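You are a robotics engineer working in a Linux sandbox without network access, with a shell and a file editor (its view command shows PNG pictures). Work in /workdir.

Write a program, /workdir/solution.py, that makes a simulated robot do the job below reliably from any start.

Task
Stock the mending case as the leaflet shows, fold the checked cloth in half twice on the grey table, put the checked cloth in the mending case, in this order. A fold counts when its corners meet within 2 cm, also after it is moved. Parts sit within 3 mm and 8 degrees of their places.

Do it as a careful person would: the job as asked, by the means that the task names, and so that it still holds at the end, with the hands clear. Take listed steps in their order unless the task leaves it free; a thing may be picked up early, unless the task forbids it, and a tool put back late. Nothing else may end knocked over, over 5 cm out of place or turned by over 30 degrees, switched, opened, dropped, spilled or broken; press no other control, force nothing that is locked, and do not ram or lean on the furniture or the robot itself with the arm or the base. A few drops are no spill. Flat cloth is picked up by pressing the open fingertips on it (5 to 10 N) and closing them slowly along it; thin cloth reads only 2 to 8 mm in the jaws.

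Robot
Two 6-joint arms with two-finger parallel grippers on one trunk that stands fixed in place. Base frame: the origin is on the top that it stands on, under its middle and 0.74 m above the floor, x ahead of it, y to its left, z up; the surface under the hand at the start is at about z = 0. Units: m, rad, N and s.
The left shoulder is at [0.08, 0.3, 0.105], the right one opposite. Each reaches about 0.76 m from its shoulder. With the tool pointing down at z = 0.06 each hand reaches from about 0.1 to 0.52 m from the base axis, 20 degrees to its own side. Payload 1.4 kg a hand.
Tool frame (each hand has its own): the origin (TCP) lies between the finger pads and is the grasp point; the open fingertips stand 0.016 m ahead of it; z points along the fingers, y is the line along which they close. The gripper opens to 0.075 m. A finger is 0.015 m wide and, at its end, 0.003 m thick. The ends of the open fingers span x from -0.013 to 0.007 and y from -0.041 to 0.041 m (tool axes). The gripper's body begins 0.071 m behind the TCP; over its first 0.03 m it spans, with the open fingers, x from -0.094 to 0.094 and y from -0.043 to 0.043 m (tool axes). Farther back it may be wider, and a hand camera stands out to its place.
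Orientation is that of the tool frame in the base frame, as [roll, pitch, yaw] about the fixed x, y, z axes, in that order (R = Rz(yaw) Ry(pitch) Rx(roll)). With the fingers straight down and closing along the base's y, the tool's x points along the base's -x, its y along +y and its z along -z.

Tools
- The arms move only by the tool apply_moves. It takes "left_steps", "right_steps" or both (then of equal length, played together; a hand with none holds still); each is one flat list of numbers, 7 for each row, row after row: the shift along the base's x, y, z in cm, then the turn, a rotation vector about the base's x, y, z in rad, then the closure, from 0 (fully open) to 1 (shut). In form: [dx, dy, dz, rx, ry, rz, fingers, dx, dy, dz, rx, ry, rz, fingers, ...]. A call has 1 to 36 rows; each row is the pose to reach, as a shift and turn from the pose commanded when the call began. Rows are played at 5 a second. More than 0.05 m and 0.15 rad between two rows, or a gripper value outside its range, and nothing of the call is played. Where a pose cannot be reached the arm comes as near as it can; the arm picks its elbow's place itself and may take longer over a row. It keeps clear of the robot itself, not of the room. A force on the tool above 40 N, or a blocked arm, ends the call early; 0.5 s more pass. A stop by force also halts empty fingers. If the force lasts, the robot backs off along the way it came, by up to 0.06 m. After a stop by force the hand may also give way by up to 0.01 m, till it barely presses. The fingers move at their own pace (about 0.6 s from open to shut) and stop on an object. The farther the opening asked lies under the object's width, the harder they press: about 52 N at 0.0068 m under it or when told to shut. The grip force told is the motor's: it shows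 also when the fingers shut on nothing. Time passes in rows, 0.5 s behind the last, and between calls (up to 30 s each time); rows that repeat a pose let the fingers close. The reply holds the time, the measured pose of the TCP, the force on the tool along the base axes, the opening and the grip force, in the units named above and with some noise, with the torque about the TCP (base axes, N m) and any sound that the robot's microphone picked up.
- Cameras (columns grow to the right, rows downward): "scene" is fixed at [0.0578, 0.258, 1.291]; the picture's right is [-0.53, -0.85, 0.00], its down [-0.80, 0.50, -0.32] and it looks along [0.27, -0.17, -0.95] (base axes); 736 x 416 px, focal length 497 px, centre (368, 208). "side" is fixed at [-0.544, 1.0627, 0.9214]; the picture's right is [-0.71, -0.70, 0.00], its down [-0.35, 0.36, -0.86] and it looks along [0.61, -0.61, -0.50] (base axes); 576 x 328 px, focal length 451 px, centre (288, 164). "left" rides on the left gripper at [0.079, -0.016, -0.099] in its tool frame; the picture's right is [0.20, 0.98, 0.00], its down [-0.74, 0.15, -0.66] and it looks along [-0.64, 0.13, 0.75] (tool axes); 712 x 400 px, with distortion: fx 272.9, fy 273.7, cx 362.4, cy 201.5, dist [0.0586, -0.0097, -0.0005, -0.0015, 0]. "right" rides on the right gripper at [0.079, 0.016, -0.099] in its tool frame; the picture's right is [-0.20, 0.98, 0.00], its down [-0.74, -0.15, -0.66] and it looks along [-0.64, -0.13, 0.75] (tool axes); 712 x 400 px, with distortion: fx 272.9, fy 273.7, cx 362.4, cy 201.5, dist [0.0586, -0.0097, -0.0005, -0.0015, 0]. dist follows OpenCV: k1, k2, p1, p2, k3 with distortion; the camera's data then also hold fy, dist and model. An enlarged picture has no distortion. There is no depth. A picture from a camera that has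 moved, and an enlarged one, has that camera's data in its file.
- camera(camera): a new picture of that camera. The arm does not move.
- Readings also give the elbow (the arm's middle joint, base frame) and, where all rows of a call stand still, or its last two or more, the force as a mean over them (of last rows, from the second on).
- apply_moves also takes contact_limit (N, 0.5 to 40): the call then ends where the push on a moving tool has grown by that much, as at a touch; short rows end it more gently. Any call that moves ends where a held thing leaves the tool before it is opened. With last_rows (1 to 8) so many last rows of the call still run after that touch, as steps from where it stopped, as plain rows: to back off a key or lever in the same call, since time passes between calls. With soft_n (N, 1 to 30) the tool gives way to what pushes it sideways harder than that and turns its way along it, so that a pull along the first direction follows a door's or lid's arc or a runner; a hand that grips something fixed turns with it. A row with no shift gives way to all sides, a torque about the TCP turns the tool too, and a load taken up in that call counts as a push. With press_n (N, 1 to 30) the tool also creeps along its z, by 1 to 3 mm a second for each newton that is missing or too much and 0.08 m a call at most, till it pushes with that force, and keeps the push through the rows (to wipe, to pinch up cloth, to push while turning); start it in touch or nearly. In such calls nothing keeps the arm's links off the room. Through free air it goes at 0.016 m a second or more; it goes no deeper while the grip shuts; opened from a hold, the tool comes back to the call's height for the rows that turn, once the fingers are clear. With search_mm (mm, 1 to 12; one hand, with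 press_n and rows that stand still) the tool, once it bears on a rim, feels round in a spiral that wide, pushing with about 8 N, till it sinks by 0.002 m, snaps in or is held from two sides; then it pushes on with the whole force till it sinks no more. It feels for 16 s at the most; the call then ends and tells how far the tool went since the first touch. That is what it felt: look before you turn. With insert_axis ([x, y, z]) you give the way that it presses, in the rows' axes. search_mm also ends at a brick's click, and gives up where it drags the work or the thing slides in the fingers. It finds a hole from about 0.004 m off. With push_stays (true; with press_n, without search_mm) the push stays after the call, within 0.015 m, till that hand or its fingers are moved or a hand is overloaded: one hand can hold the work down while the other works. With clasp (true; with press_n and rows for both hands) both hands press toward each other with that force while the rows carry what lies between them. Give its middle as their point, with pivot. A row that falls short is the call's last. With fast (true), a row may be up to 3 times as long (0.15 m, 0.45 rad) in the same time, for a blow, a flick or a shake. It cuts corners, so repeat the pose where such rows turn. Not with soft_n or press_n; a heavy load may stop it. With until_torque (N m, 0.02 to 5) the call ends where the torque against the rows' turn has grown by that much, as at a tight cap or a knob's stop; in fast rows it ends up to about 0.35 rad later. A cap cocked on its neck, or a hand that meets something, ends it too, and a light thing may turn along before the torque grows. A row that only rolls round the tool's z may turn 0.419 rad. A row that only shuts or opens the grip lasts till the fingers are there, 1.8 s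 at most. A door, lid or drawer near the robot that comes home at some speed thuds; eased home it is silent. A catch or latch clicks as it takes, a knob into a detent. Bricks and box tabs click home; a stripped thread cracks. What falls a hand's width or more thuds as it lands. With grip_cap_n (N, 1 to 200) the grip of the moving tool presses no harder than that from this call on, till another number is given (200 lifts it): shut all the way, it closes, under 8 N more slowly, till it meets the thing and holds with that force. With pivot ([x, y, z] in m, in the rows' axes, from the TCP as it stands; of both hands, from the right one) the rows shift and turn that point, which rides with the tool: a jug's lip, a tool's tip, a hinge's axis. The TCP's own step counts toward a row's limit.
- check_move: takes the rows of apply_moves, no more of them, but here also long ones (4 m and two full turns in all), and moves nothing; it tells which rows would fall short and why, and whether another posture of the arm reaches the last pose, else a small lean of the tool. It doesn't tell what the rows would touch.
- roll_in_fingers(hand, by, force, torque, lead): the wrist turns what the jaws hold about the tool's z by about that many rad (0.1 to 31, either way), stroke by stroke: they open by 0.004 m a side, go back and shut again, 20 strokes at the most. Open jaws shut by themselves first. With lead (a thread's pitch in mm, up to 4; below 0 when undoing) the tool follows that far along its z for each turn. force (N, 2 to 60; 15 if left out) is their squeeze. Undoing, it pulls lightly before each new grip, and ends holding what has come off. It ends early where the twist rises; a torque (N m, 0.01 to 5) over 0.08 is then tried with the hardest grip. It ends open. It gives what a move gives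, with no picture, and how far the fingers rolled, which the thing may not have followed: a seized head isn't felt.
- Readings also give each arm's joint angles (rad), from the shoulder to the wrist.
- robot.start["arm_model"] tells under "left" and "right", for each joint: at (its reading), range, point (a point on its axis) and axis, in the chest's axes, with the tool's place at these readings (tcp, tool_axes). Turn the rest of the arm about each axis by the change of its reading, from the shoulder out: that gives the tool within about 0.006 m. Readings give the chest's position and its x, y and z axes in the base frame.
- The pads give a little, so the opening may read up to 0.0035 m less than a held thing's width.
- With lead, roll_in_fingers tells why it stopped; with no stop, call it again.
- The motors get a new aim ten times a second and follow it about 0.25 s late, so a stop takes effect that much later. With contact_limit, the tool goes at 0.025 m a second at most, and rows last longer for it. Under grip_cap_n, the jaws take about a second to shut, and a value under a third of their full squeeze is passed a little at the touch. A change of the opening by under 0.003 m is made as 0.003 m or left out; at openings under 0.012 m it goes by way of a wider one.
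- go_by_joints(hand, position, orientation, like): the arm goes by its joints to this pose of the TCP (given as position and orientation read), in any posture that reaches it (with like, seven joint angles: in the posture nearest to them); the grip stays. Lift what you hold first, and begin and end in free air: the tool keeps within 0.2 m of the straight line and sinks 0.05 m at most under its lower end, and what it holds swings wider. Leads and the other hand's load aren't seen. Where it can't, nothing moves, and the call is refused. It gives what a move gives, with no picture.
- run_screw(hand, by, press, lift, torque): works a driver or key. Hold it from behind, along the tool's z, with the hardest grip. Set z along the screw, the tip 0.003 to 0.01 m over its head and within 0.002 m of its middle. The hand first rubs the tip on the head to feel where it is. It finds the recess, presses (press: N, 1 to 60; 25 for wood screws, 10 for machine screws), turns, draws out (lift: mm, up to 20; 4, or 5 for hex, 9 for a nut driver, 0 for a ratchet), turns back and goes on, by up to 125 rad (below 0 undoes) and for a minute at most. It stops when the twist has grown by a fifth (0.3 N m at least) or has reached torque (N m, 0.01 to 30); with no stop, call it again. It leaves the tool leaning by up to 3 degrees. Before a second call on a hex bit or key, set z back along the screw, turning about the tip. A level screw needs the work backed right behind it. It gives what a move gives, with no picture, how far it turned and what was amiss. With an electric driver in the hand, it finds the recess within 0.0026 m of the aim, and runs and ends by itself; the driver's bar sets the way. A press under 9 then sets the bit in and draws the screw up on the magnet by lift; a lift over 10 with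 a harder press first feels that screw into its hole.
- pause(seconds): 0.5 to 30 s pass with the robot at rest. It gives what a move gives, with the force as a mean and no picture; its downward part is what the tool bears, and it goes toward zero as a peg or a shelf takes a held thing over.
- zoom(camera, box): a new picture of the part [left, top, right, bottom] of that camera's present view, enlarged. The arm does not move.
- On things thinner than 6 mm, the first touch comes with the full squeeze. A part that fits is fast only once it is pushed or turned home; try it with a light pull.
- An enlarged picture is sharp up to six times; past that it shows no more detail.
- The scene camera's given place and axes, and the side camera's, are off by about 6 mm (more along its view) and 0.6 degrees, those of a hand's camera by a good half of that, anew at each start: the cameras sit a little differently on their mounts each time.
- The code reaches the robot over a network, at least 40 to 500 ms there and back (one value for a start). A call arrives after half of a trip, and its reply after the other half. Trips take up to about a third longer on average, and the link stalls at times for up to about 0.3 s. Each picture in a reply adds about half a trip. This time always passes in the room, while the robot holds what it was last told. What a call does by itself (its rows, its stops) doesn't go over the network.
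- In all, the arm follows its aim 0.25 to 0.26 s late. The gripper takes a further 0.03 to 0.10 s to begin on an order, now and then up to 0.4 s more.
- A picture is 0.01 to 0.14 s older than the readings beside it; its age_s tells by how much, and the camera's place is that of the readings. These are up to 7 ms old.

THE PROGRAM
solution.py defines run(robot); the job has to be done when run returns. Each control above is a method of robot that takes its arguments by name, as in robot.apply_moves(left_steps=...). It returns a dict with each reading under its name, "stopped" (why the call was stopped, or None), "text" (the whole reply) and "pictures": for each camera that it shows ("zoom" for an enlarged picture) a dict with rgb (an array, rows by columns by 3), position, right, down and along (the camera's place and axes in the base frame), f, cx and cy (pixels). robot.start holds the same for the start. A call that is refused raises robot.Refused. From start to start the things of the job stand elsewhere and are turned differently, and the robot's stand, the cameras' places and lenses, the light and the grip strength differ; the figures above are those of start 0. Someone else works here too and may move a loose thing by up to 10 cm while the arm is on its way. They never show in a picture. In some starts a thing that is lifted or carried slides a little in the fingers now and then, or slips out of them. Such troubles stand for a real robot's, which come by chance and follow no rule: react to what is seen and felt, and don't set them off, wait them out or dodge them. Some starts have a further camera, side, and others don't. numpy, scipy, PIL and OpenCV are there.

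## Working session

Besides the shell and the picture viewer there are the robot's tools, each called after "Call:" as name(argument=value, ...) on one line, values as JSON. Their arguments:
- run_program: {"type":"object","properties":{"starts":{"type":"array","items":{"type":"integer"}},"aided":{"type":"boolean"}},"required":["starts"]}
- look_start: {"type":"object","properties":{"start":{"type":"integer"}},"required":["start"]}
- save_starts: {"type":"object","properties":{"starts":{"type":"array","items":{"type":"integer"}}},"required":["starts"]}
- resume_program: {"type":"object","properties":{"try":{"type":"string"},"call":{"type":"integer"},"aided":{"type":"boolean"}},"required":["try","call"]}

Start 0 reads:
clock: 0.0
left_position: [0.3978, 0.2942, 0.116]
left_orientation: [-3.127, -0.011, -3.142]
left_contact_force: [-0.3, 0.2, -0.2]
left_torque: [0.01, -0.02, -0.01]
left_finger_gap: 0.0749
left_finger_force: 0.0
left_joint angles: [0.009, 0.438, 0.0, 1.326, 1.386, 1.557, 0.009]
left_elbow: [0.192, 0.299, 0.344]
right_position: [0.3963, -0.2944, 0.1212]
right_orientation: [3.131, -0.029, 3.14]
right_contact_force: [0.1, -0.2, 0.4]
right_torque: [0.0, -0.01, 0.0]
right_finger_gap: 0.0749
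right_finger_force: 0.1
right_joint angles: [0.009, 0.454, 0.0, 1.286, 1.431, 1.559, 0.01]
right_elbow: [0.1959, -0.2991, 0.3421]
chest position: [0.0001, -0.0001, 0.105]
chest axes: [[1.0, 0.0, 0.0], [0.0, 1.0, 0.0], [0.0, 0.0, 1.0]]
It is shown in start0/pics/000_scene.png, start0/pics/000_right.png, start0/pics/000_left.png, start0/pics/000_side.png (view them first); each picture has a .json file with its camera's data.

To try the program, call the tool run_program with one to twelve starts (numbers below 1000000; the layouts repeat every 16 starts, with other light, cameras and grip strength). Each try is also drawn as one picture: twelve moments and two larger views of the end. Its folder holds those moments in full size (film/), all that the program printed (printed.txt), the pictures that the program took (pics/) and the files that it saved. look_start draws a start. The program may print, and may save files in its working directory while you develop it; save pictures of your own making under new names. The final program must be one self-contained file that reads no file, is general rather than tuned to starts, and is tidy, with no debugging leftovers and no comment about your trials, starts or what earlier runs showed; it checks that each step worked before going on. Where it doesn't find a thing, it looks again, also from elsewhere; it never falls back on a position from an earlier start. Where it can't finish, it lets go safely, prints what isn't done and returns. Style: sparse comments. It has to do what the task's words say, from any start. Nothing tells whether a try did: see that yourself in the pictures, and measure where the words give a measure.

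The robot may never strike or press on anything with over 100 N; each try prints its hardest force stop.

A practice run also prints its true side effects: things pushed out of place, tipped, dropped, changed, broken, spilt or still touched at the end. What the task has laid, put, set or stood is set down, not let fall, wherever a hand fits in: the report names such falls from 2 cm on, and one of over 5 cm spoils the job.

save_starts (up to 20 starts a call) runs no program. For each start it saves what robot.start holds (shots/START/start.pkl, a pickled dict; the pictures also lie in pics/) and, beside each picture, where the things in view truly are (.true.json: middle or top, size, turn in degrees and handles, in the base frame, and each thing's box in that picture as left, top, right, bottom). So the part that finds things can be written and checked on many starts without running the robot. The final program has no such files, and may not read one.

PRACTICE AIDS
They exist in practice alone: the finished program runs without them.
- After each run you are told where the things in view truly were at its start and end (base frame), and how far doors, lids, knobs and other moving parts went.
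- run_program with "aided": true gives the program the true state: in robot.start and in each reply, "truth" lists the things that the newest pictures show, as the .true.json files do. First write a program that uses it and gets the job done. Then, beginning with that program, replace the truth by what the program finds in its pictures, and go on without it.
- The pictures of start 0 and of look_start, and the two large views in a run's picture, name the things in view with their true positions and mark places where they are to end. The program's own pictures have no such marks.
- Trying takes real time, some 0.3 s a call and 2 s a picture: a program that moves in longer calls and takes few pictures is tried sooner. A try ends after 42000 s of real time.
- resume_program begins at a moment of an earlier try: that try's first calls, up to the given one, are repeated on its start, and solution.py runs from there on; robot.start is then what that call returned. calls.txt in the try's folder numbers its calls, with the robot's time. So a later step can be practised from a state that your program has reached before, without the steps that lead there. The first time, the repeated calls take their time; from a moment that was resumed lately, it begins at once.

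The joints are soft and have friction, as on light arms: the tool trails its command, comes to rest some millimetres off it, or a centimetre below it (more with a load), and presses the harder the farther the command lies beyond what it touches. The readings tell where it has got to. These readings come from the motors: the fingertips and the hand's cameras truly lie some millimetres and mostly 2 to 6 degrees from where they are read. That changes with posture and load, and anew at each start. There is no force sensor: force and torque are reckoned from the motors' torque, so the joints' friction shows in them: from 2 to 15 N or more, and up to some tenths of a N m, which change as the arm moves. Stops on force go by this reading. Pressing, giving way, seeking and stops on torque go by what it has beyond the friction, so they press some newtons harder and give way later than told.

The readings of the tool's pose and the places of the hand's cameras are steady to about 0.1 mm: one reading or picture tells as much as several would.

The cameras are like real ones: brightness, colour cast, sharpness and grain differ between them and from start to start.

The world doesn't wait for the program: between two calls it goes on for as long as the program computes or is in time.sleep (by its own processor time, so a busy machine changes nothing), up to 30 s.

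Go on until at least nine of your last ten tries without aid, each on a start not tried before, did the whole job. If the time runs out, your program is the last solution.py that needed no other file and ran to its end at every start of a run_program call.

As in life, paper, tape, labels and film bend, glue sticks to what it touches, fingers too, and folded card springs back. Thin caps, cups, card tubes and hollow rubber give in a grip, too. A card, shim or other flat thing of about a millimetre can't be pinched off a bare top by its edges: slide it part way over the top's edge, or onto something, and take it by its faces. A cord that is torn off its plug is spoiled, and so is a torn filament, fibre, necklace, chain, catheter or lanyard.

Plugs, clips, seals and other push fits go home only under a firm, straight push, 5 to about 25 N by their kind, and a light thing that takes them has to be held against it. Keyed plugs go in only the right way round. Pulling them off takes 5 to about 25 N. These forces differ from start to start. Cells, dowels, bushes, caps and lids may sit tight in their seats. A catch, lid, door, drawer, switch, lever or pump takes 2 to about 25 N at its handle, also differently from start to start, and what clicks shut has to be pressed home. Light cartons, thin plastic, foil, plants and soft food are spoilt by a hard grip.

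```bash
cd /workdir; ls -laR . | head -50; for f in start0/pics/*.json; do echo $f; cat $f; echo; done; nproc; free -g; python3 -c "import cv2, scipy, numpy; print(cv2.__version__, scipy.__version__, numpy.__version__)"; pip list 2>/dev/null
```

```text
.:
total 16
drwxr-xr-x  4 agent agent 4096 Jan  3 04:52 .
drwxr-xr-x 22 root  root  4096 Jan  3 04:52 ..
drwxr-xr-x  2 agent agent 4096 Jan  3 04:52 pics
drwxr-xr-x  3 agent agent 4096 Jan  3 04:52 start0

./pics:
total 8
drwxr-xr-x 2 agent agent 4096 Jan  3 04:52 .
drwxr-xr-x 4 agent agent 4096 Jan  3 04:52 ..

./start0:
total 12
drwxr-xr-x 3 agent agent 4096 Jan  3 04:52 .
drwxr-xr-x 4 agent agent 4096 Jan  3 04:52 ..
drwxr-xr-x 2 agent agent 4096 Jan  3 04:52 pics

./start0/pics:
total 1476
drwxr-xr-x 2 agent agent   4096 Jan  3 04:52 .
drwxr-xr-x 3 agent agent   4096 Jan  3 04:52 ..
-rw-r--r-- 1 agent agent    277 Jan  1  1970 000_left.json
-rw-r--r-- 1 agent agent 352925 Jan  1  1970 000_left.png
-rw-r--r-- 1 agent agent    278 Jan  1  1970 000_right.json
-rw-r--r-- 1 agent agent 309754 Jan  1  1970 000_right.png
-rw-r--r-- 1 agent agent    197 Jan  1  1970 000_scene.json
-rw-r--r-- 1 agent agent 494601 Jan  1  1970 000_scene.png
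-rw-r--r-- 1 agent agent    199 Jan  1  1970 000_side.json
-rw-r--r-- 1 agent agent 321730 Jan  1  1970 000_side.png
start0/pics/000_left.json
{"position": [0.3199, 0.2785, 0.2173], "right": [-0.201, 0.9795, -0.0089], "down": [0.7458, 0.1588, 0.647], "along": [0.6351, 0.1234, -0.7625], "f": 272.9, "cx": 362.4, "cy": 201.5, "fy": 273.7, "dist": [0.0586, -0.0097, -0.0005, -0.0015, 0], "model": "radial", "age_s": 0.039}
start0/pics/000_right.json
{"position": [0.3215, -0.2784, 0.2233], "right": [0.2053, 0.9787, 0.007], "down": [0.7575, -0.1635, 0.632], "along": [0.6197, -0.1245, -0.7749], "f": 272.9, "cx": 362.4, "cy": 201.5, "fy": 273.7, "dist": [0.0586, -0.0097, -0.0005, -0.0015, 0], "model": "radial", "age_s": 0.028}
start0/pics/000_scene.json
{"position": [0.0578, 0.258, 1.291], "right": [-0.5295, -0.8483, 0.0], "down": [-0.8031, 0.5014, -0.3219], "along": [0.2731, -0.1705, -0.9468], "f": 496.8, "cx": 368.0, "cy": 208.0, "age_s": 0.043}
start0/pics/000_side.json
{"position": [-0.544, 1.0627, 0.9214], "right": [-0.7116, -0.7026, 0.0], "down": [-0.3547, 0.3593, -0.8632], "along": [0.6064, -0.6143, -0.5049], "f": 450.6, "cx": 288.0, "cy": 164.0, "age_s": 0.044}
2
               total        used        free      shared  buff/cache   available
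Mem:               3           0           3           0           0           3
Swap:              0           0           0
4.12.0 1.16.1 2.3.5
```

View /workdir/start0/pics/000_scene.png

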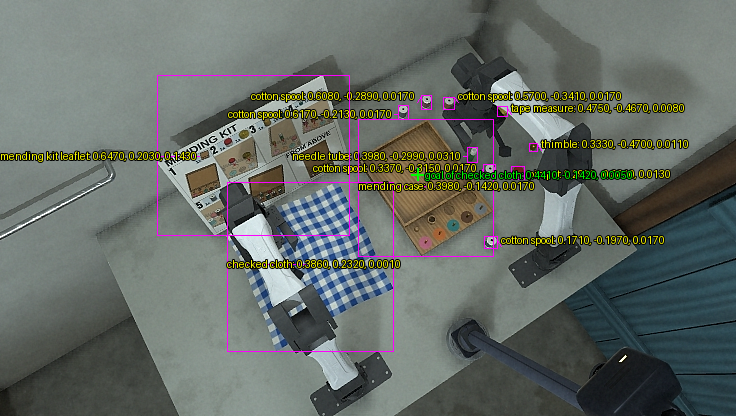

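View /workdir/start0/pics/000_right.png

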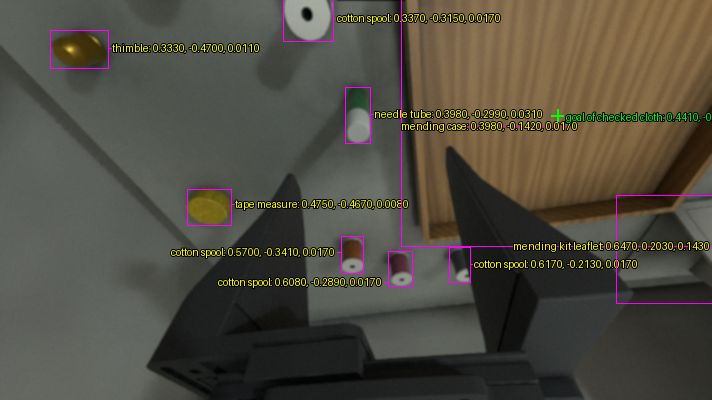

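View /workdir/start0/pics/000_left.png

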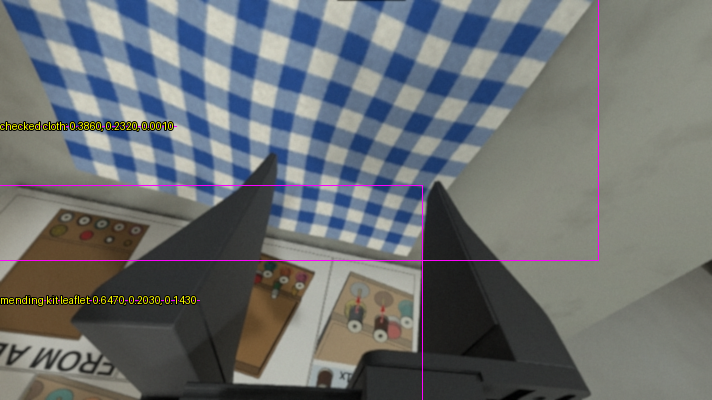

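View /workdir/start0/pics/000_side.png

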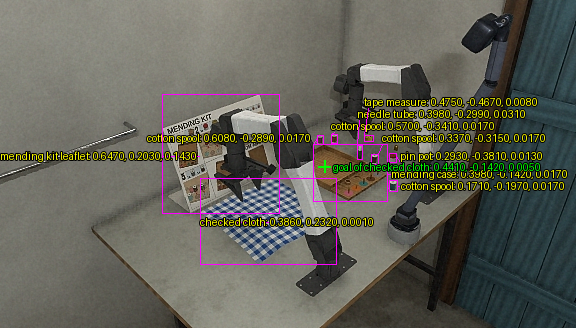

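Call:
save_starts(starts=[0,1,2,3,4,5,6,7,8,9,10,11,12,13,14,15])

```text
shots/0: start.pkl, pics/000_scene.true.json, pics/000_right.true.json, pics/000_left.true.json, pics/000_side.true.json
shots/1: start.pkl, pics/000_scene.true.json, pics/000_right.true.json, pics/000_left.true.json, pics/000_side.true.json
shots/2: start.pkl, pics/000_scene.true.json, pics/000_right.true.json, pics/000_left.true.json, pics/000_side.true.json
shots/3: start.pkl, pics/000_scene.true.json, pics/000_right.true.json, pics/000_left.true.json, pics/000_side.true.json
shots/4: start.pkl, pics/000_scene.true.json, pics/000_right.true.json, pics/000_left.true.json, pics/000_side.true.json
shots/5: start.pkl, pics/000_scene.true.json, pics/000_right.true.json, pics/000_left.true.json, pics/000_side.true.json
shots/6: start.pkl, pics/000_scene.true.json, pics/000_right.true.json, pics/000_left.true.json, pics/000_side.true.json
shots/7: start.pkl, pics/000_scene.true.json, pics/000_right.true.json, pics/000_left.true.json, pics/000_side.true.json
shots/8: start.pkl, pics/000_scene.true.json, pics/000_right.true.json, pics/000_left.true.json, pics/000_side.true.json
shots/9: start.pkl, pics/000_scene.true.json, pics/000_right.true.json, pics/000_left.true.json, pics/000_side.true.json
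shots/10: start.pkl, pics/000_scene.true.json, pics/000_right.true.json, pics/000_left.true.json, pics/000_side.true.json
shots/11: start.pkl, pics/000_scene.true.json, pics/000_right.true.json, pics/000_left.true.json, pics/000_side.true.json
shots/12: start.pkl, pics/000_scene.true.json, pics/000_right.true.json, pics/000_left.true.json, pics/000_side.true.json
shots/13: start.pkl, pics/000_scene.true.json, pics/000_right.true.json, pics/000_left.true.json, pics/000_side.true.json
shots/14: start.pkl, pics/000_scene.true.json, pics/000_right.true.json, pics/000_left.true.json, pics/000_side.true.json
shots/15: start.pkl, pics/000_scene.true.json, pics/000_right.true.json, pics/000_left.true.json, pics/000_side.true.json
```

```bash
cd /workdir; ls shots/0 shots/0/pics; cat shots/0/pics/000_scene.true.json; python3 -c "
import pickle
d=pickle.load(open('shots/0/start.pkl','rb'))
for k,v in d.items():
    if k!='pictures': print(k, repr(v))
for k,v in d['pictures'].items():
    print(k,{a:(b if a!='rgb' else b.shape) for a,b in v.items()})
"
```

```text
shots/0:
pics
start.pkl

shots/0/pics:
000_left.json
000_left.png
000_left.true.json
000_right.json
000_right.png
000_right.true.json
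000_scene.json
000_scene.png
000_scene.true.json
000_side.json
000_side.png
000_side.true.json
{"time_s": 0.0, "things": [{"name": "cotton spool", "centre": [0.608, -0.289, 0.017], "size": [0.025, 0.025, 0.034], "yaw": -85.0, "tilt": 0, "foot_top_z": [0.0, 0.034], "box": [421, 95, 431, 109]}, {"name": "cotton spool", "centre": [0.57, -0.341, 0.017], "size": [0.025, 0.025, 0.034], "yaw": -99.0, "tilt": 0, "foot_top_z": [0.0, 0.034], "box": [443, 97, 454, 109]}, {"name": "cotton spool", "centre": [0.171, -0.197, 0.017], "size": [0.025, 0.025, 0.034], "yaw": 55.0, "tilt": 0, "foot_top_z": [0.0, 0.034], "box": [484, 236, 497, 248]}, {"name": "cotton spool", "centre": [0.337, -0.315, 0.017], "size": [0.025, 0.025, 0.034], "yaw": 88.0, "tilt": 0, "foot_top_z": [0.0, 0.034], "box": [483, 164, 495, 177]}, {"name": "cotton spool", "centre": [0.617, -0.213, 0.017], "size": [0.025, 0.025, 0.034], "yaw": -111.0, "tilt": 0, "foot_top_z": [0.0, 0.034], "box": [398, 105, 408, 119]}, {"name": "pin pot", "centre": [0.293, -0.381, 0.013], "size": [0.029, 0.029, 0.026], "yaw": 149.0, "tilt": 0, "foot_top_z": [0.0, 0.026], "box": [511, 166, 524, 179]}, {"name": "thimble", "centre": [0.333, -0.47, 0.011], "size": [0.018, 0.018, 0.022], "yaw": -112.0, "tilt": 0, "foot_top_z": [0.0, 0.022], "box": [529, 143, 537, 151]}, {"name": "needle tube", "centre": [0.398, -0.299, 0.031], "size": [0.016, 0.016, 0.061], "yaw": 33.0, "tilt": 0, "foot_top_z": [0.0, 0.061], "box": [467, 147, 477, 162]}, {"name": "tape measure", "centre": [0.475, -0.467, 0.008], "size": [0.036, 0.036, 0.016], "yaw": -158.0, "tilt": 0, "foot_top_z": [0.0, 0.016], "box": [497, 106, 507, 116]}, {"name": "checked cloth", "centre": [0.386, 0.232, 0.001], "corners": [[0.227, 0.417, 0.002], [0.205, 0.084, 0.001], [0.536, 0.055, 0.001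], [0.559, 0.388, 0.001]], "top_z": 0.002, "own_corners": [[0.227, 0.417, 0.002], [0.205, 0.084, 0.001], [0.536, 0.055, 0.001], [0.559, 0.388, 0.001]], "lies_open": 1.0, "box": [227, 182, 393, 351]}, {"name": "grey table", "top": [0.348, 0.08, 0.0], "size": [1.19, 0.78], "yaw": -90.0}, {"name": "mending case", "top": [0.441, -0.142, 0.005], "size": [0.22, 0.22], "yaw": -90.0}, {"name": "mending case", "centre": [0.398, -0.142, 0.017], "size": [0.234, 0.32, 0.034], "yaw": -90.0, "tilt": 0, "foot_top_z": [0.0, 0.034], "box": [358, 119, 493, 256]}, {"name": "mending kit leaflet", "centre": [0.647, 0.203, 0.143], "size": [0.42, 0.145, 0.287], "yaw": -90.0, "tilt": 0, "foot_top_z": [0.0, 0.287], "box": [157, 75, 349, 235]}]}stopped None
text 'clock: 0.0\nleft_position: [0.3978, 0.2942, 0.116]\nleft_orientation: [-3.127, -0.011, -3.142]\nleft_contact_force: [-0.3, 0.2, -0.2]\nleft_torque: [0.01, -0.02, -0.01]\nleft_finger_gap: 0.0749\nleft_finger_force: 0.0\nleft_joint angles: [0.009, 0.438, 0.0, 1.326, 1.386, 1.557, 0.009]\nleft_elbow: [0.192, 0.299, 0.344]\nright_position: [0.3963, -0.2944, 0.1212]\nright_orientation: [3.131, -0.029, 3.14]\nright_contact_force: [0.1, -0.2, 0.4]\nright_torque: [0.0, -0.01, 0.0]\nright_finger_gap: 0.0749\nright_finger_force: 0.1\nright_joint angles: [0.009, 0.454, 0.0, 1.286, 1.431, 1.559, 0.01]\nright_elbow: [0.1959, -0.2991, 0.3421]\nchest position: [0.0001, -0.0001, 0.105]\nchest axes: [[1.0, 0.0, 0.0], [0.0, 1.0, 0.0], [0.0, 0.0, 1.0]]'
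clock 0.0
left_position [0.3978, 0.2942, 0.116]
left_orientation [-3.127, -0.011, -3.142]
left_contact_force [-0.3, 0.2, -0.2]
left_torque [0.01, -0.02, -0.01]
left_finger_gap 0.0749
left_finger_force 0.0
left_joint angles [0.009, 0.438, 0.0, 1.326, 1.386, 1.557, 0.009]
left_elbow [0.192, 0.299, 0.344]
right_position [0.3963, -0.2944, 0.1212]
right_orientation [3.131, -0.029, 3.14]
right_contact_force [0.1, -0.2, 0.4]
right_torque [0.0, -0.01, 0.0]
right_finger_gap 0.0749
right_finger_force 0.1
right_joint angles [0.009, 0.454, 0.0, 1.286, 1.431, 1.559, 0.01]
right_elbow [0.1959, -0.2991, 0.3421]
chest position [0.0001, -0.0001, 0.105]
chest axes [[1.0, 0.0, 0.0], [0.0, 1.0, 0.0], [0.0, 0.0, 1.0]]
arm_model {'left': {'at': [0.0096, 0.43878, 0.0, 1.3261, 1.38632, 1.55753, 0.0089], 'range': [[-2.58309, 3.01942], [-1.53589, 2.05949], [0.0, 0.0], [0.03491, 3.05433], [-1.53589, 1.53589], [0.03491, 3.10669], [-2.05949, 2.05949]], 'point': [[0.06, 0.3, -0.0409], [0.08, 0.2998, 0.0], [0.08, 0.2998, 0.0], [0.1922, 0.2987, 0.239], [0.4441, 0.2963, 0.2506], [0.4829, 0.2959, 0.1762], [0.4431, 0.2959, 0.1413]], 'axis': [[0.0, 0.0, -1.0], [0.0096, 1.0, 0.0], [0.0, 0.0, 0.0], [0.0096, 1.0, 0.0], [0.0096, 1.0, 0.0], [0.9999, -0.0096, -0.0096], [0.0098, 0.0132, 0.9999]], 'slides': [False, False, False, False, False, False, False], 'tcp': [0.3978, 0.2942, 0.0108], 'tool_axes': [[-1.0, 0.0006, 0.0098], [0.0005, 0.9999, -0.0132], [-0.0098, -0.0132, -0.9999]]}, 'right': {'at': [0.00942, 0.45431, 0.0, 1.28578, 1.43082, 1.5591, 0.01065], 'range': [[-2.58309, 3.01942], [-1.53589, 2.05949], [0.0, 0.0], [0.03491, 3.05433], [-1.53589, 1.53589], [0.03491, 3.10669], [-2.05949, 2.05949]], 'point': [[0.06, -0.3, -0.0409], [0.08, -0.2998, 0.0], [0.08, -0.2998, 0.0], [0.1958, -0.2987, 0.2373], [0.4474,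 -0.2963, 0.2551], [0.4848, -0.296, 0.18], [0.4442, -0.2959, 0.1459]], 'axis': [[0.0, 0.0, 1.0], [-0.0095, 1.0, 0.0], [0.0, 0.0, 0.0], [-0.0095, 1.0, 0.0], [-0.0095, 1.0, 0.0], [-0.9995, -0.0095, 0.0292], [-0.0293, 0.0114, -0.9995]], 'slides': [False, False, False, False, False, False, False], 'tcp': [0.3964, -0.2944, 0.0163], 'tool_axes': [[-0.9996, 0.0011, 0.0293], [0.0015, 0.9999, 0.0113], [-0.0293, 0.0114, -0.9995]]}}
scene {'position': array([0.0578, 0.258 , 1.291 ]), 'right': array([-0.5295, -0.8483,  0.    ]), 'down': array([-0.8031,  0.5014, -0.3219]), 'along': array([ 0.2731, -0.1705, -0.9468]), 'f': 496.8, 'cx': 368.0, 'cy': 208.0, 'age_s': 0.043, 'rgb': (416, 736, 3)}
right {'position': array([ 0.3215, -0.2784,  0.2233]), 'right': array([0.2053, 0.9787, 0.007 ]), 'down': array([ 0.7575, -0.1635,  0.632 ]), 'along': array([ 0.6197, -0.1245, -0.7749]), 'f': 272.9, 'cx': 362.4, 'cy': 201.5, 'fy': 273.7, 'dist': array([ 0.0586, -0.0097, -0.0005, -0.0015,  0.    ]), 'model': 'radial', 'age_s': 0.028, 'rgb': (400, 712, 3)}
left {'position': array([0.3199, 0.2785, 0.2173]), 'right': array([-0.201 ,  0.9795, -0.0089]), 'down': array([0.7458, 0.1588, 0.647 ]), 'along': array([ 0.6351,  0.1234, -0.7625]), 'f': 272.9, 'cx': 362.4, 'cy': 201.5, 'fy': 273.7, 'dist': array([ 0.0586, -0.0097, -0.0005, -0.0015,  0.    ]), 'model': 'radial', 'age_s': 0.039, 'rgb': (400, 712, 3)}
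side {'position': array([-0.544 ,  1.0627,  0.9214]), 'right': array([-0.7116, -0.7026,  0.    ]), 'down': array([-0.3547,  0.3593, -0.8632]), 'along': array([ 0.6064, -0.6143, -0.5049]), 'f': 450.6, 'cx': 288.0, 'cy': 164.0, 'age_s': 0.044, 'rgb': (328, 576, 3)}
```

```bash
cd /workdir; mkdir -p v; python3 -c "
import cv2, numpy as np
for j in range(4):
    ims=[cv2.imread(f'shots/{i}/pics/000_scene.png') for i in range(4*j,4*j+4)]
    m=np.vstack([np.hstack(ims[:2]),np.hstack(ims[2:])])
    cv2.imwrite(f'v/m{j}.png',m)
"
```

```text
(no output)
```

View /workdir/v/m0.png

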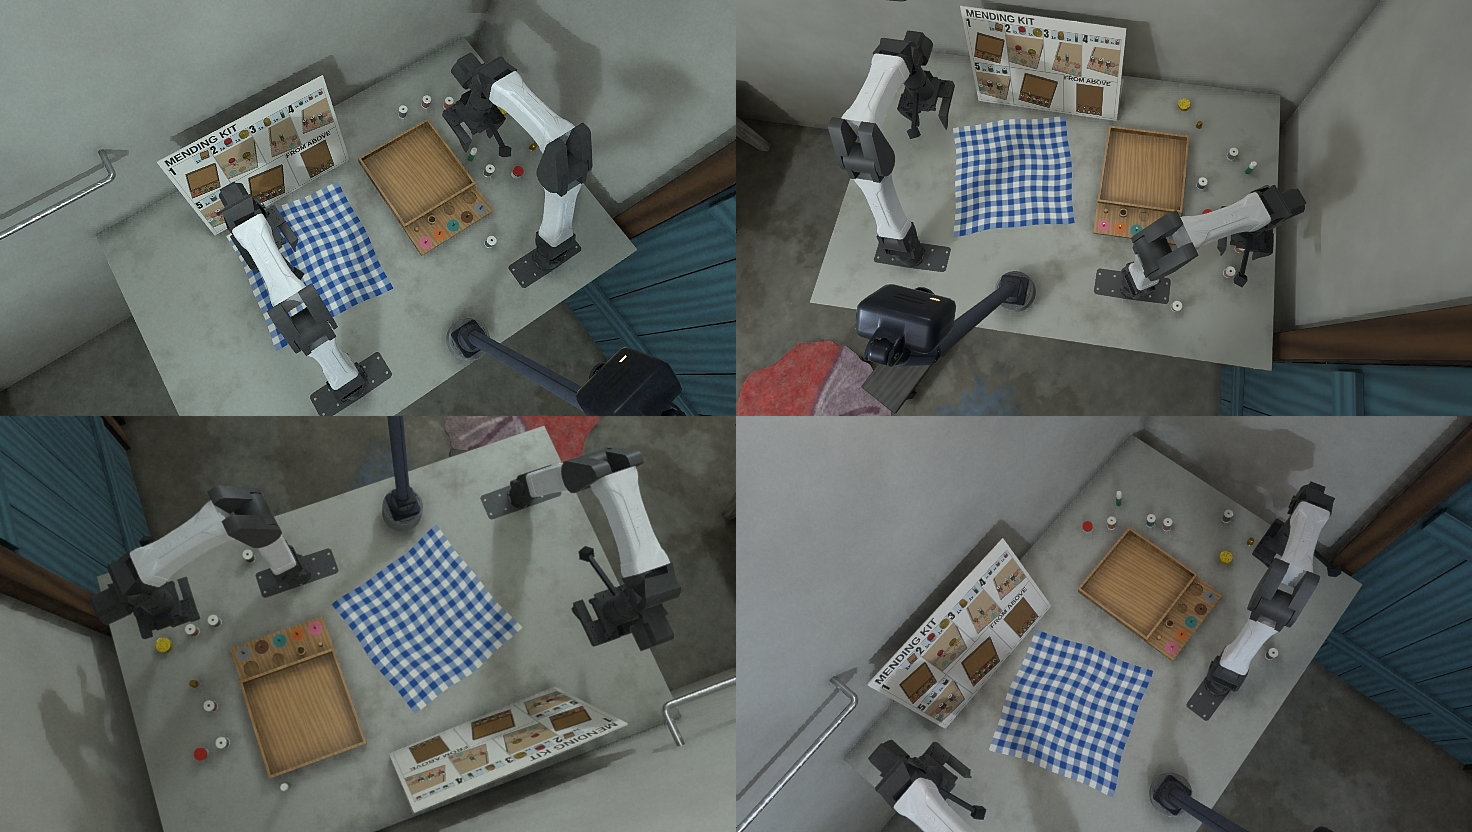

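View /workdir/v/m1.png

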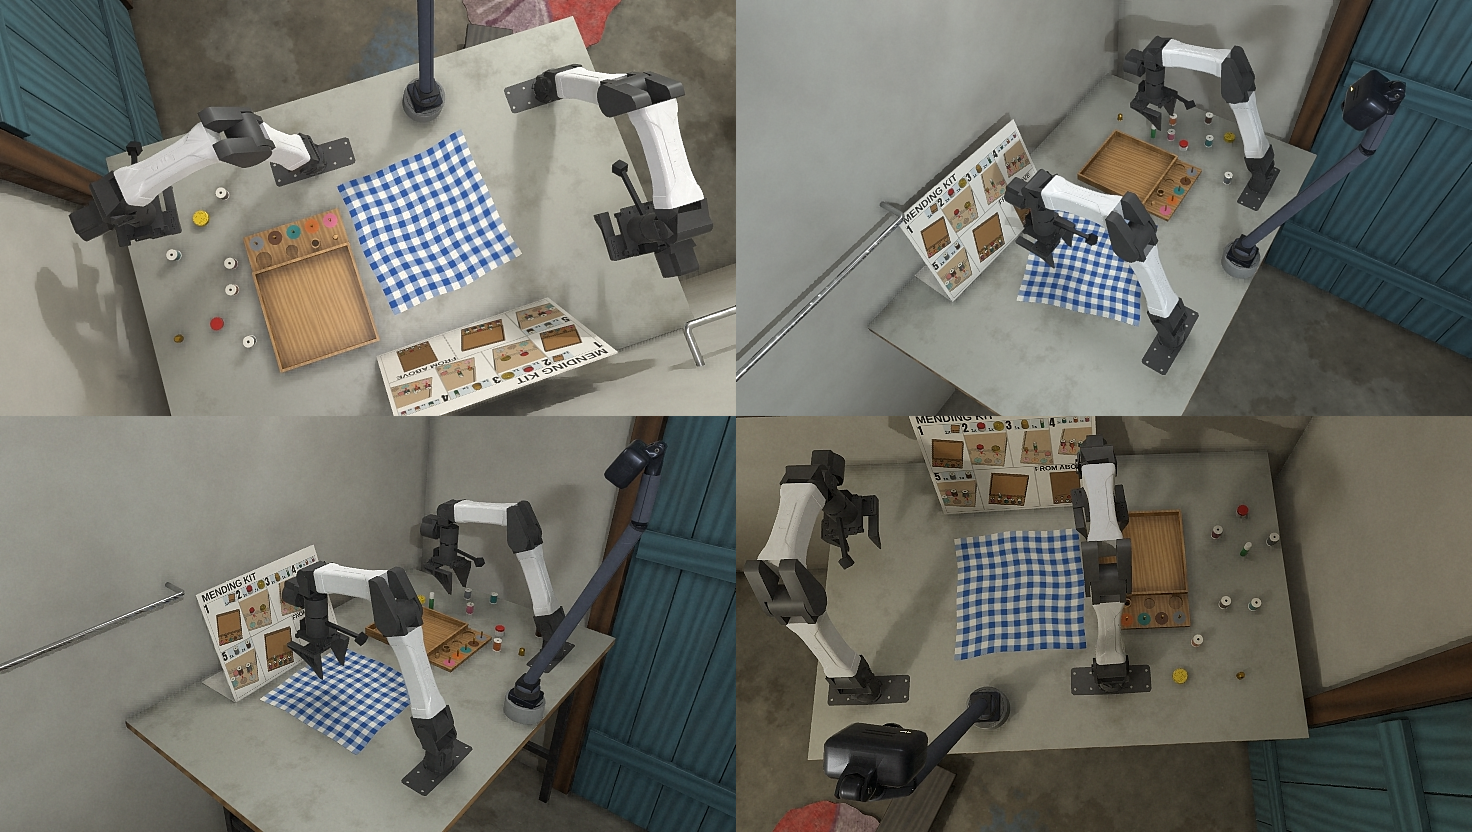

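View /workdir/v/m2.png

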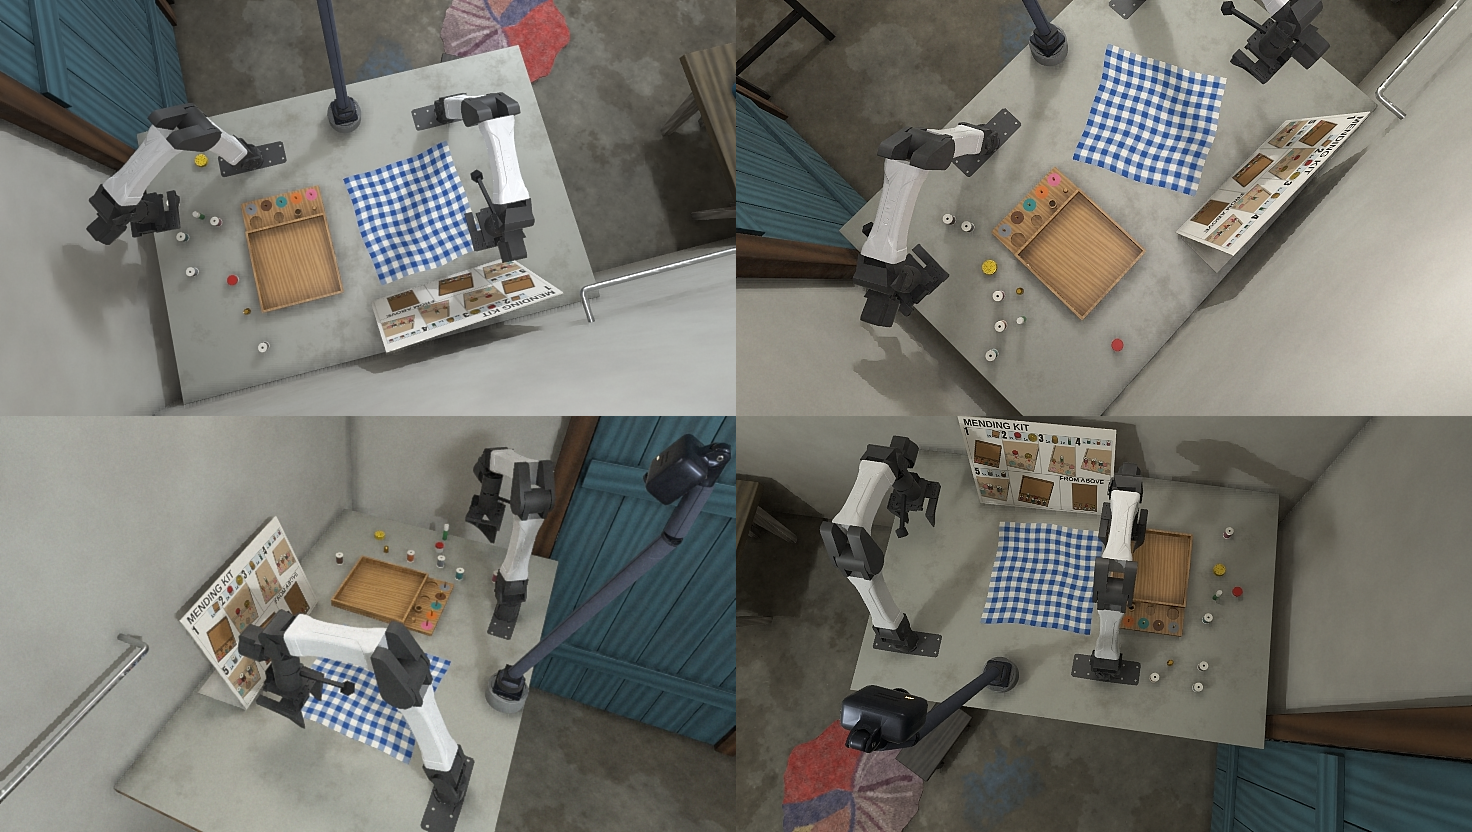

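View /workdir/v/m3.png

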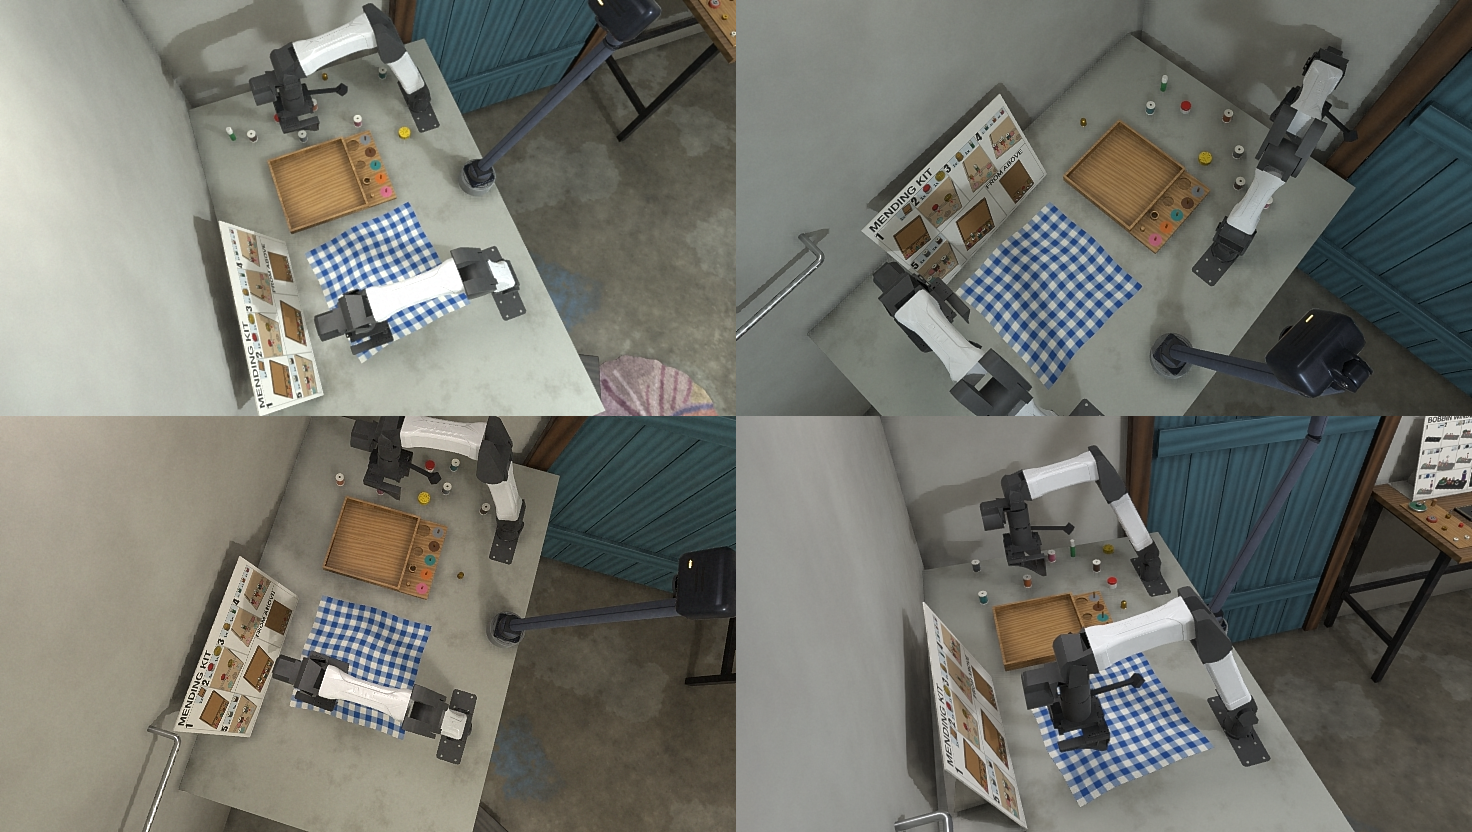

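```bash
cd /workdir; python3 -c "
import pickle,json,glob,numpy as np
for i in range(16):
    d=pickle.load(open(f'shots/{i}/start.pkl','rb'))
    T={}
    for f in glob.glob(f'shots/{i}/pics/*.true.json'):
        for t in json.load(open(f))['things']:
            T[(t['name'],tuple(t.get('centre',t.get('top'))))]=t
    print('==',i,'L',d['left_position'],d['left_orientation'],'R',d['right_position'],d['right_orientation'],list(d['pictures']), 'scene',d['pictures']['scene']['position'],d['pictures']['scene']['f'])
    s=''
    for (n,c),t in sorted(T.items()):
        if n=='checked cloth': print('  cloth',[x[:2] for x in t['corners']],t['top_z'])
        elif n in('grey table','mending kit leaflet') or (n=='mending case' and 'centre' in t): print('  ',n,c[:2],t['yaw'],end='')
        elif n!='mending case': s+=f' {n[:3]}{c[:2]}'
    print(); print('  ',s)
"
cat > solution.py <<'E'
import numpy as np
def proj(p,P):
    d=np.array(P)-p['position']
    z=d@p['along']
    return np.array([p['cx']+p['f']*(d@p['right'])/z,p['cy']+p['f']*(d@p['down'])/z])
def run(robot):
    s=robot.start
    print(s['truth'])
    for t in s['truth'] if isinstance(s['truth'],list) else []:
        pass
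    print([a for a in dir(robot) if not a.startswith('_')])
    for box in ([220,0,400,125],[225,15,310,70],[305,15,395,85],[230,60,330,115],[310,70,390,125],[350,195,460,245],[420,90,540,220]):
        r=robot.zoom(camera='scene',box=box)
        p=r['pictures']['zoom']
        print({k:(v if k!='rgb' else v.shape) for k,v in p.items()}, r['clock'] if 'clock' in r else None, list(r))
    print(r['text'])
    r=robot.apply_moves(left_steps=[0,0,2,0,0,0,0])
    print(r['text'], list(r), list(r['pictures']))
E
```

```text
== 0 L [0.3978, 0.2942, 0.116] [-3.127, -0.011, -3.142] R [0.3963, -0.2944, 0.1212] [3.131, -0.029, 3.14] ['scene', 'right', 'left', 'side'] scene [0.0578 0.258  1.291 ] 496.8
  cloth [[0.227, 0.417], [0.205, 0.084], [0.536, 0.055], [0.559, 0.388]] 0.002
   grey table (0.348, 0.08) -90.0   mending case (0.398, -0.142) -90.0   mending kit leaflet (0.647, 0.203) -90.0
    cot(0.171, -0.197) cot(0.337, -0.315) cot(0.57, -0.341) cot(0.608, -0.289) cot(0.617, -0.213) nee(0.398, -0.299) pin(0.293, -0.381) tap(0.475, -0.467) thi(0.333, -0.47)
== 1 L [0.3973, 0.2941, 0.1194] [-3.128, -0.012, -3.14] R [0.1606, -0.5414, 0.1242] [-3.133, -0.005, 3.136] ['scene', 'right', 'left', 'side'] scene [-0.135  -0.248   1.2551] 470.3
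  cloth [[0.446, 0.281], [0.124, 0.201], [0.21, -0.121], [0.533, -0.041]] 0.002
   grey table (0.298, -0.07) -90.0   mending case (0.348, -0.292) -90.0   mending kit leaflet (0.614, 0.014) -91.0
    cot(0.022, -0.419) cot(0.13, -0.549) cot(0.202, -0.575) cot(0.37, -0.457) cot(0.473, -0.537) nee(0.431, -0.588) pin(0.28, -0.479) tap(0.617, -0.387) thi(0.557, -0.437)
== 2 L [0.3918, 0.2946, 0.1231] [-3.129, -0.033, -3.138] R [0.0674, -0.5713, 0.1239] [3.133, -0.01, 3.133] ['scene', 'right', 'left', 'side'] scene [ 0.5236 -0.2494  1.322 ] 558.0
  cloth [[0.377, 0.17], [0.059, 0.07], [0.166, -0.246], [0.483, -0.146]] 0.002
   grey table (0.298, -0.17) -90.0   mending case (0.348, -0.392) -90.0   mending kit leaflet (0.613, -0.023) -88.0
    cot(-0.015, -0.398) cot(0.114, -0.524) cot(0.118, -0.582) cot(0.306, -0.59) cot(0.396, -0.587) nee(0.537, -0.478) pin(0.403, -0.642) tap(0.127, -0.659) thi(0.24, -0.616)
== 3 L [0.397, 0.2939, 0.1138] [-3.128, -0.012, -3.142] R [0.0834, -0.6418, 0.117] [3.127, -0.012, 3.131] ['scene', 'right', 'left', 'side'] scene [0.1592 0.0564 1.312 ] 510.1
  cloth [[0.421, 0.194], [0.105, 0.092], [0.213, -0.224], [0.529, -0.122]] 0.002
   grey table (0.298, -0.17) -90.0   mending case (0.348, -0.392) -90.0   mending kit leaflet (0.614, 0.011) -91.0
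    cot(-0.007, -0.446) cot(0.31, -0.71) cot(0.429, -0.584) cot(0.473, -0.566) cot(0.557, -0.492) nee(0.584, -0.56) pin(0.603, -0.441) tap(0.243, -0.606) thi(0.214, -0.69)
== 4 L [0.3991, 0.2948, 0.116] [-3.134, -0.004, -3.14] R [0.0851, -0.6423, 0.1291] [-3.124, -0.007, 3.135] ['scene', 'right', 'left', 'side'] scene [ 0.4073 -0.2752  1.3391] 571.5
  cloth [[0.423, 0.105], [0.092, 0.068], [0.136, -0.263], [0.466, -0.226]] 0.002
   grey table (0.298, -0.17) -90.0   mending case (0.348, -0.392) -90.0   mending kit leaflet (0.611, -0.083) -89.0
    cot(0.074, -0.525) cot(0.179, -0.671) cot(0.238, -0.55) cot(0.297, -0.564) cot(0.421, -0.557) nee(0.007, -0.447) pin(0.36, -0.617) tap(0.113, -0.59) thi(0.366, -0.712)
== 5 L [0.3972, 0.2946, 0.1155] [-3.131, -0.01, -3.138] R [0.3981, -0.2949, 0.1205] [3.131, -0.023, 3.139] ['scene', 'right', 'left', 'side'] scene [-0.1238  0.9455  1.3573] 571.5
  cloth [[0.461, 0.422], [0.146, 0.317], [0.257, 0.003], [0.572, 0.107]] 0.002
   grey table (0.348, 0.08) -90.0   mending case (0.398, -0.142) -90.0   mending kit leaflet (0.662, 0.301) -94.0
    cot(0.153, -0.262) cot(0.271, -0.38) cot(0.318, -0.478) cot(0.391, -0.34) cot(0.42, -0.41) nee(0.445, -0.316) pin(0.335, -0.321) tap(0.223, -0.44) thi(0.583, -0.333)
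== 6 L [0.3973, 0.2944, 0.1157] [-3.131, -0.011, -3.14] R [0.3981, -0.2951, 0.1201] [3.128, -0.023, -3.127] ['scene', 'right', 'left', 'side'] scene [-0.4368  1.148   0.9373] 571.5
  cloth [[0.554, 0.409], [0.222, 0.401], [0.237, 0.067], [0.569, 0.076]] 0.002
   grey table (0.348, 0.08) -90.0   mending case (0.398, -0.142) -90.0   mending kit leaflet (0.666, 0.253) -89.0
    cot(0.137, -0.377) cot(0.199, -0.219) cot(0.358, -0.48) cot(0.381, -0.362) cot(0.444, -0.449) nee(0.496, -0.3) pin(0.237, -0.303) tap(0.555, -0.318) thi(0.129, -0.243)
== 7 L [0.3966, 0.2947, 0.1153] [-3.131, -0.014, 3.142] R [0.3982, -0.2943, 0.1204] [3.129, -0.021, 3.133] ['scene', 'right', 'left', 'side'] scene [-0.1536 -0.2708  1.2918] 519.6
  cloth [[0.458, 0.102], [0.126, 0.091], [0.143, -0.242], [0.476, -0.231]] 0.002
   grey table (0.298, -0.17) -90.0   mending case (0.348, -0.392) -90.0   mending kit leaflet (0.61, -0.077) -88.0
    cot(0.147, -0.521) cot(0.236, -0.677) cot(0.244, -0.601) cot(0.414, -0.747) cot(0.441, -0.6) nee(0.384, -0.668) pin(0.501, -0.676) tap(0.061, -0.472) thi(0.056, -0.623)
== 8 L [0.3963, 0.2947, 0.1111] [-3.133, -0.016, -3.14] R [0.1416, -0.554, 0.1133] [3.138, -0.011, -3.138] ['scene', 'right', 'left', 'side'] scene [ 0.5018 -0.0605  1.344 ] 461.4
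  cloth [[0.475, 0.315], [0.145, 0.28], [0.186, -0.051], [0.516, -0.016]] 0.002
   grey table (0.298, -0.02) -90.0   mending case (0.348, -0.242) -90.0   mending kit leaflet (0.611, 0.156) -86.0
    cot(0.141, -0.548) cot(0.224, -0.436) cot(0.245, -0.538) cot(0.349, -0.529) cot(0.599, -0.375) nee(0.197, -0.478) pin(0.399, -0.422) tap(0.031, -0.447) thi(0.494, -0.403)
== 9 L [0.3986, 0.2943, 0.1168] [-3.128, -0.006, -3.14] R [0.1893, -0.6311, 0.12] [-3.124, -0.002, 3.134] ['scene', 'right', 'left', 'side'] scene [ 0.5315 -0.3559  1.3051] 513.6
  cloth [[0.404, 0.264], [0.105, 0.118], [0.256, -0.179], [0.555, -0.034]] 0.002
   grey table (0.348, -0.12) -90.0   mending case (0.398, -0.342) -90.0   mending kit leaflet (0.66, 0.069) -92.0
    cot(0.14, -0.508) cot(0.188, -0.489) cot(0.367, -0.557) cot(0.422, -0.606) cot(0.454, -0.67) nee(0.45, -0.559) pin(0.661, -0.443) tap(0.298, -0.525) thi(0.395, -0.515)
== 10 L [0.3969, 0.2946, 0.1142] [-3.131, -0.014, -3.138] R [0.1583, -0.5399, 0.1196] [-3.14, -0.016, -3.142] ['scene', 'right', 'left', 'side'] scene [0.0557 0.7898 1.0113] 474.9
  cloth [[0.496, 0.264], [0.164, 0.275], [0.159, -0.059], [0.492, -0.07]] 0.002
   grey table (0.348, -0.02) -90.0   mending case (0.398, -0.242) -90.0   mending kit leaflet (0.666, 0.09) -88.0
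    cot(0.123, -0.439) cot(0.235, -0.405) cot(0.309, -0.442) cot(0.41, -0.429) cot(0.623, -0.323) nee(0.338, -0.589) pin(0.337, -0.519) tap(0.554, -0.508) thi(0.503, -0.441)
== 11 L [0.3984, 0.2946, 0.115] [-3.131, -0.007, -3.14] R [0.3978, -0.2945, 0.12] [3.129, -0.023, 3.138] ['scene', 'right', 'left', 'side'] scene [-0.0971 -0.3191  1.3132] 445.7
  cloth [[0.479, 0.099], [0.147, 0.096], [0.156, -0.238], [0.489, -0.235]] 0.002
   grey table (0.298, -0.17) -90.0   mending case (0.348, -0.392) -90.0   mending kit leaflet (0.611, -0.036) -88.0
    cot(0.043, -0.569) cot(0.054, -0.442) cot(0.106, -0.578) cot(0.25, -0.578) cot(0.531, -0.618) nee(0.322, -0.599) pin(0.345, -0.66) tap(0.41, -0.603) thi(0.105, -0.484)
== 12 L [0.3999, 0.2953, 0.1053] [-3.135, 0.0, -3.14] R [0.3959, -0.295, 0.1282] [3.133, -0.026, 3.14] ['scene', 'right', 'left', 'side'] scene [0.476  0.4051 1.3007] 475.6
  cloth [[0.487, 0.37], [0.157, 0.325], [0.21, -0.005], [0.539, 0.041]] 0.002
   grey table (0.348, 0.08) -90.0   mending case (0.398, -0.142) -90.0   mending kit leaflet (0.664, 0.196) -93.0
    cot(0.131, -0.433) cot(0.262, -0.296) cot(0.373, -0.397) cot(0.436, -0.303) cot(0.579, -0.356) nee(0.636, -0.378) pin(0.485, -0.388) tap(0.141, -0.214) thi(0.306, -0.489)
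== 13 L [0.3958, 0.2954, 0.1152] [-3.135, -0.017, -3.138] R [0.0849, -0.6438, 0.1169] [3.135, -0.003, 3.129] ['scene', 'right', 'left', 'side'] scene [0.0079 0.2254 1.3057] 537.4
  cloth [[0.168, 0.244], [0.159, -0.089], [0.491, -0.105], [0.5, 0.229]] 0.002
   grey table (0.298, -0.07) -90.0   mending kit leaflet (0.613, 0.055) -87.0
    cot(0.056, -0.473) cot(0.14, -0.47) cot(0.198, -0.545) cot(0.288, -0.62) cot(0.468, -0.498) nee(0.487, -0.581) pin(0.396, -0.567) tap(0.256, -0.475) thi(0.585, -0.343)
== 14 L [0.3969, 0.294, 0.1153] [-3.129, -0.012, -3.138] R [0.3972, -0.2945, 0.12] [3.13, -0.028, -3.141] ['scene', 'right', 'left', 'side'] scene [0.309  0.3204 1.3175] 460.7
  cloth [[0.526, 0.383], [0.194, 0.38], [0.203, 0.046], [0.536, 0.049]] 0.002
   grey table (0.348, 0.08) -90.0   mending case (0.398, -0.142) -90.0   mending kit leaflet (0.674, 0.284) -91.0
    cot(0.146, -0.342) cot(0.27, -0.454) cot(0.273, -0.372) cot(0.465, -0.314) cot(0.592, -0.308) nee(0.473, -0.396) pin(0.342, -0.43) tap(0.331, -0.327) thi(0.162, -0.124)
== 15 L [0.3969, 0.2944, 0.1152] [-3.131, -0.012, 3.142] R [0.3989, -0.2941, 0.1199] [3.131, -0.021, -3.142] ['scene', 'right', 'left', 'side'] scene [0.5659 0.8903 0.9957] 517.9
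  cloth [[0.464, 0.389], [0.136, 0.335], [0.197, 0.007], [0.525, 0.061]] 0.002
   grey table (0.348, 0.08) -90.0   mending case (0.398, -0.142) -90.0   mending kit leaflet (0.659, 0.2) -88.0
    cot(0.215, -0.371) cot(0.34, -0.462) cot(0.438, -0.356) cot(0.577, -0.315) cot(0.581, -0.475) nee(0.269, -0.467) pin(0.191, -0.281) tap(0.149, -0.461) thi(0.186, -0.18)
```

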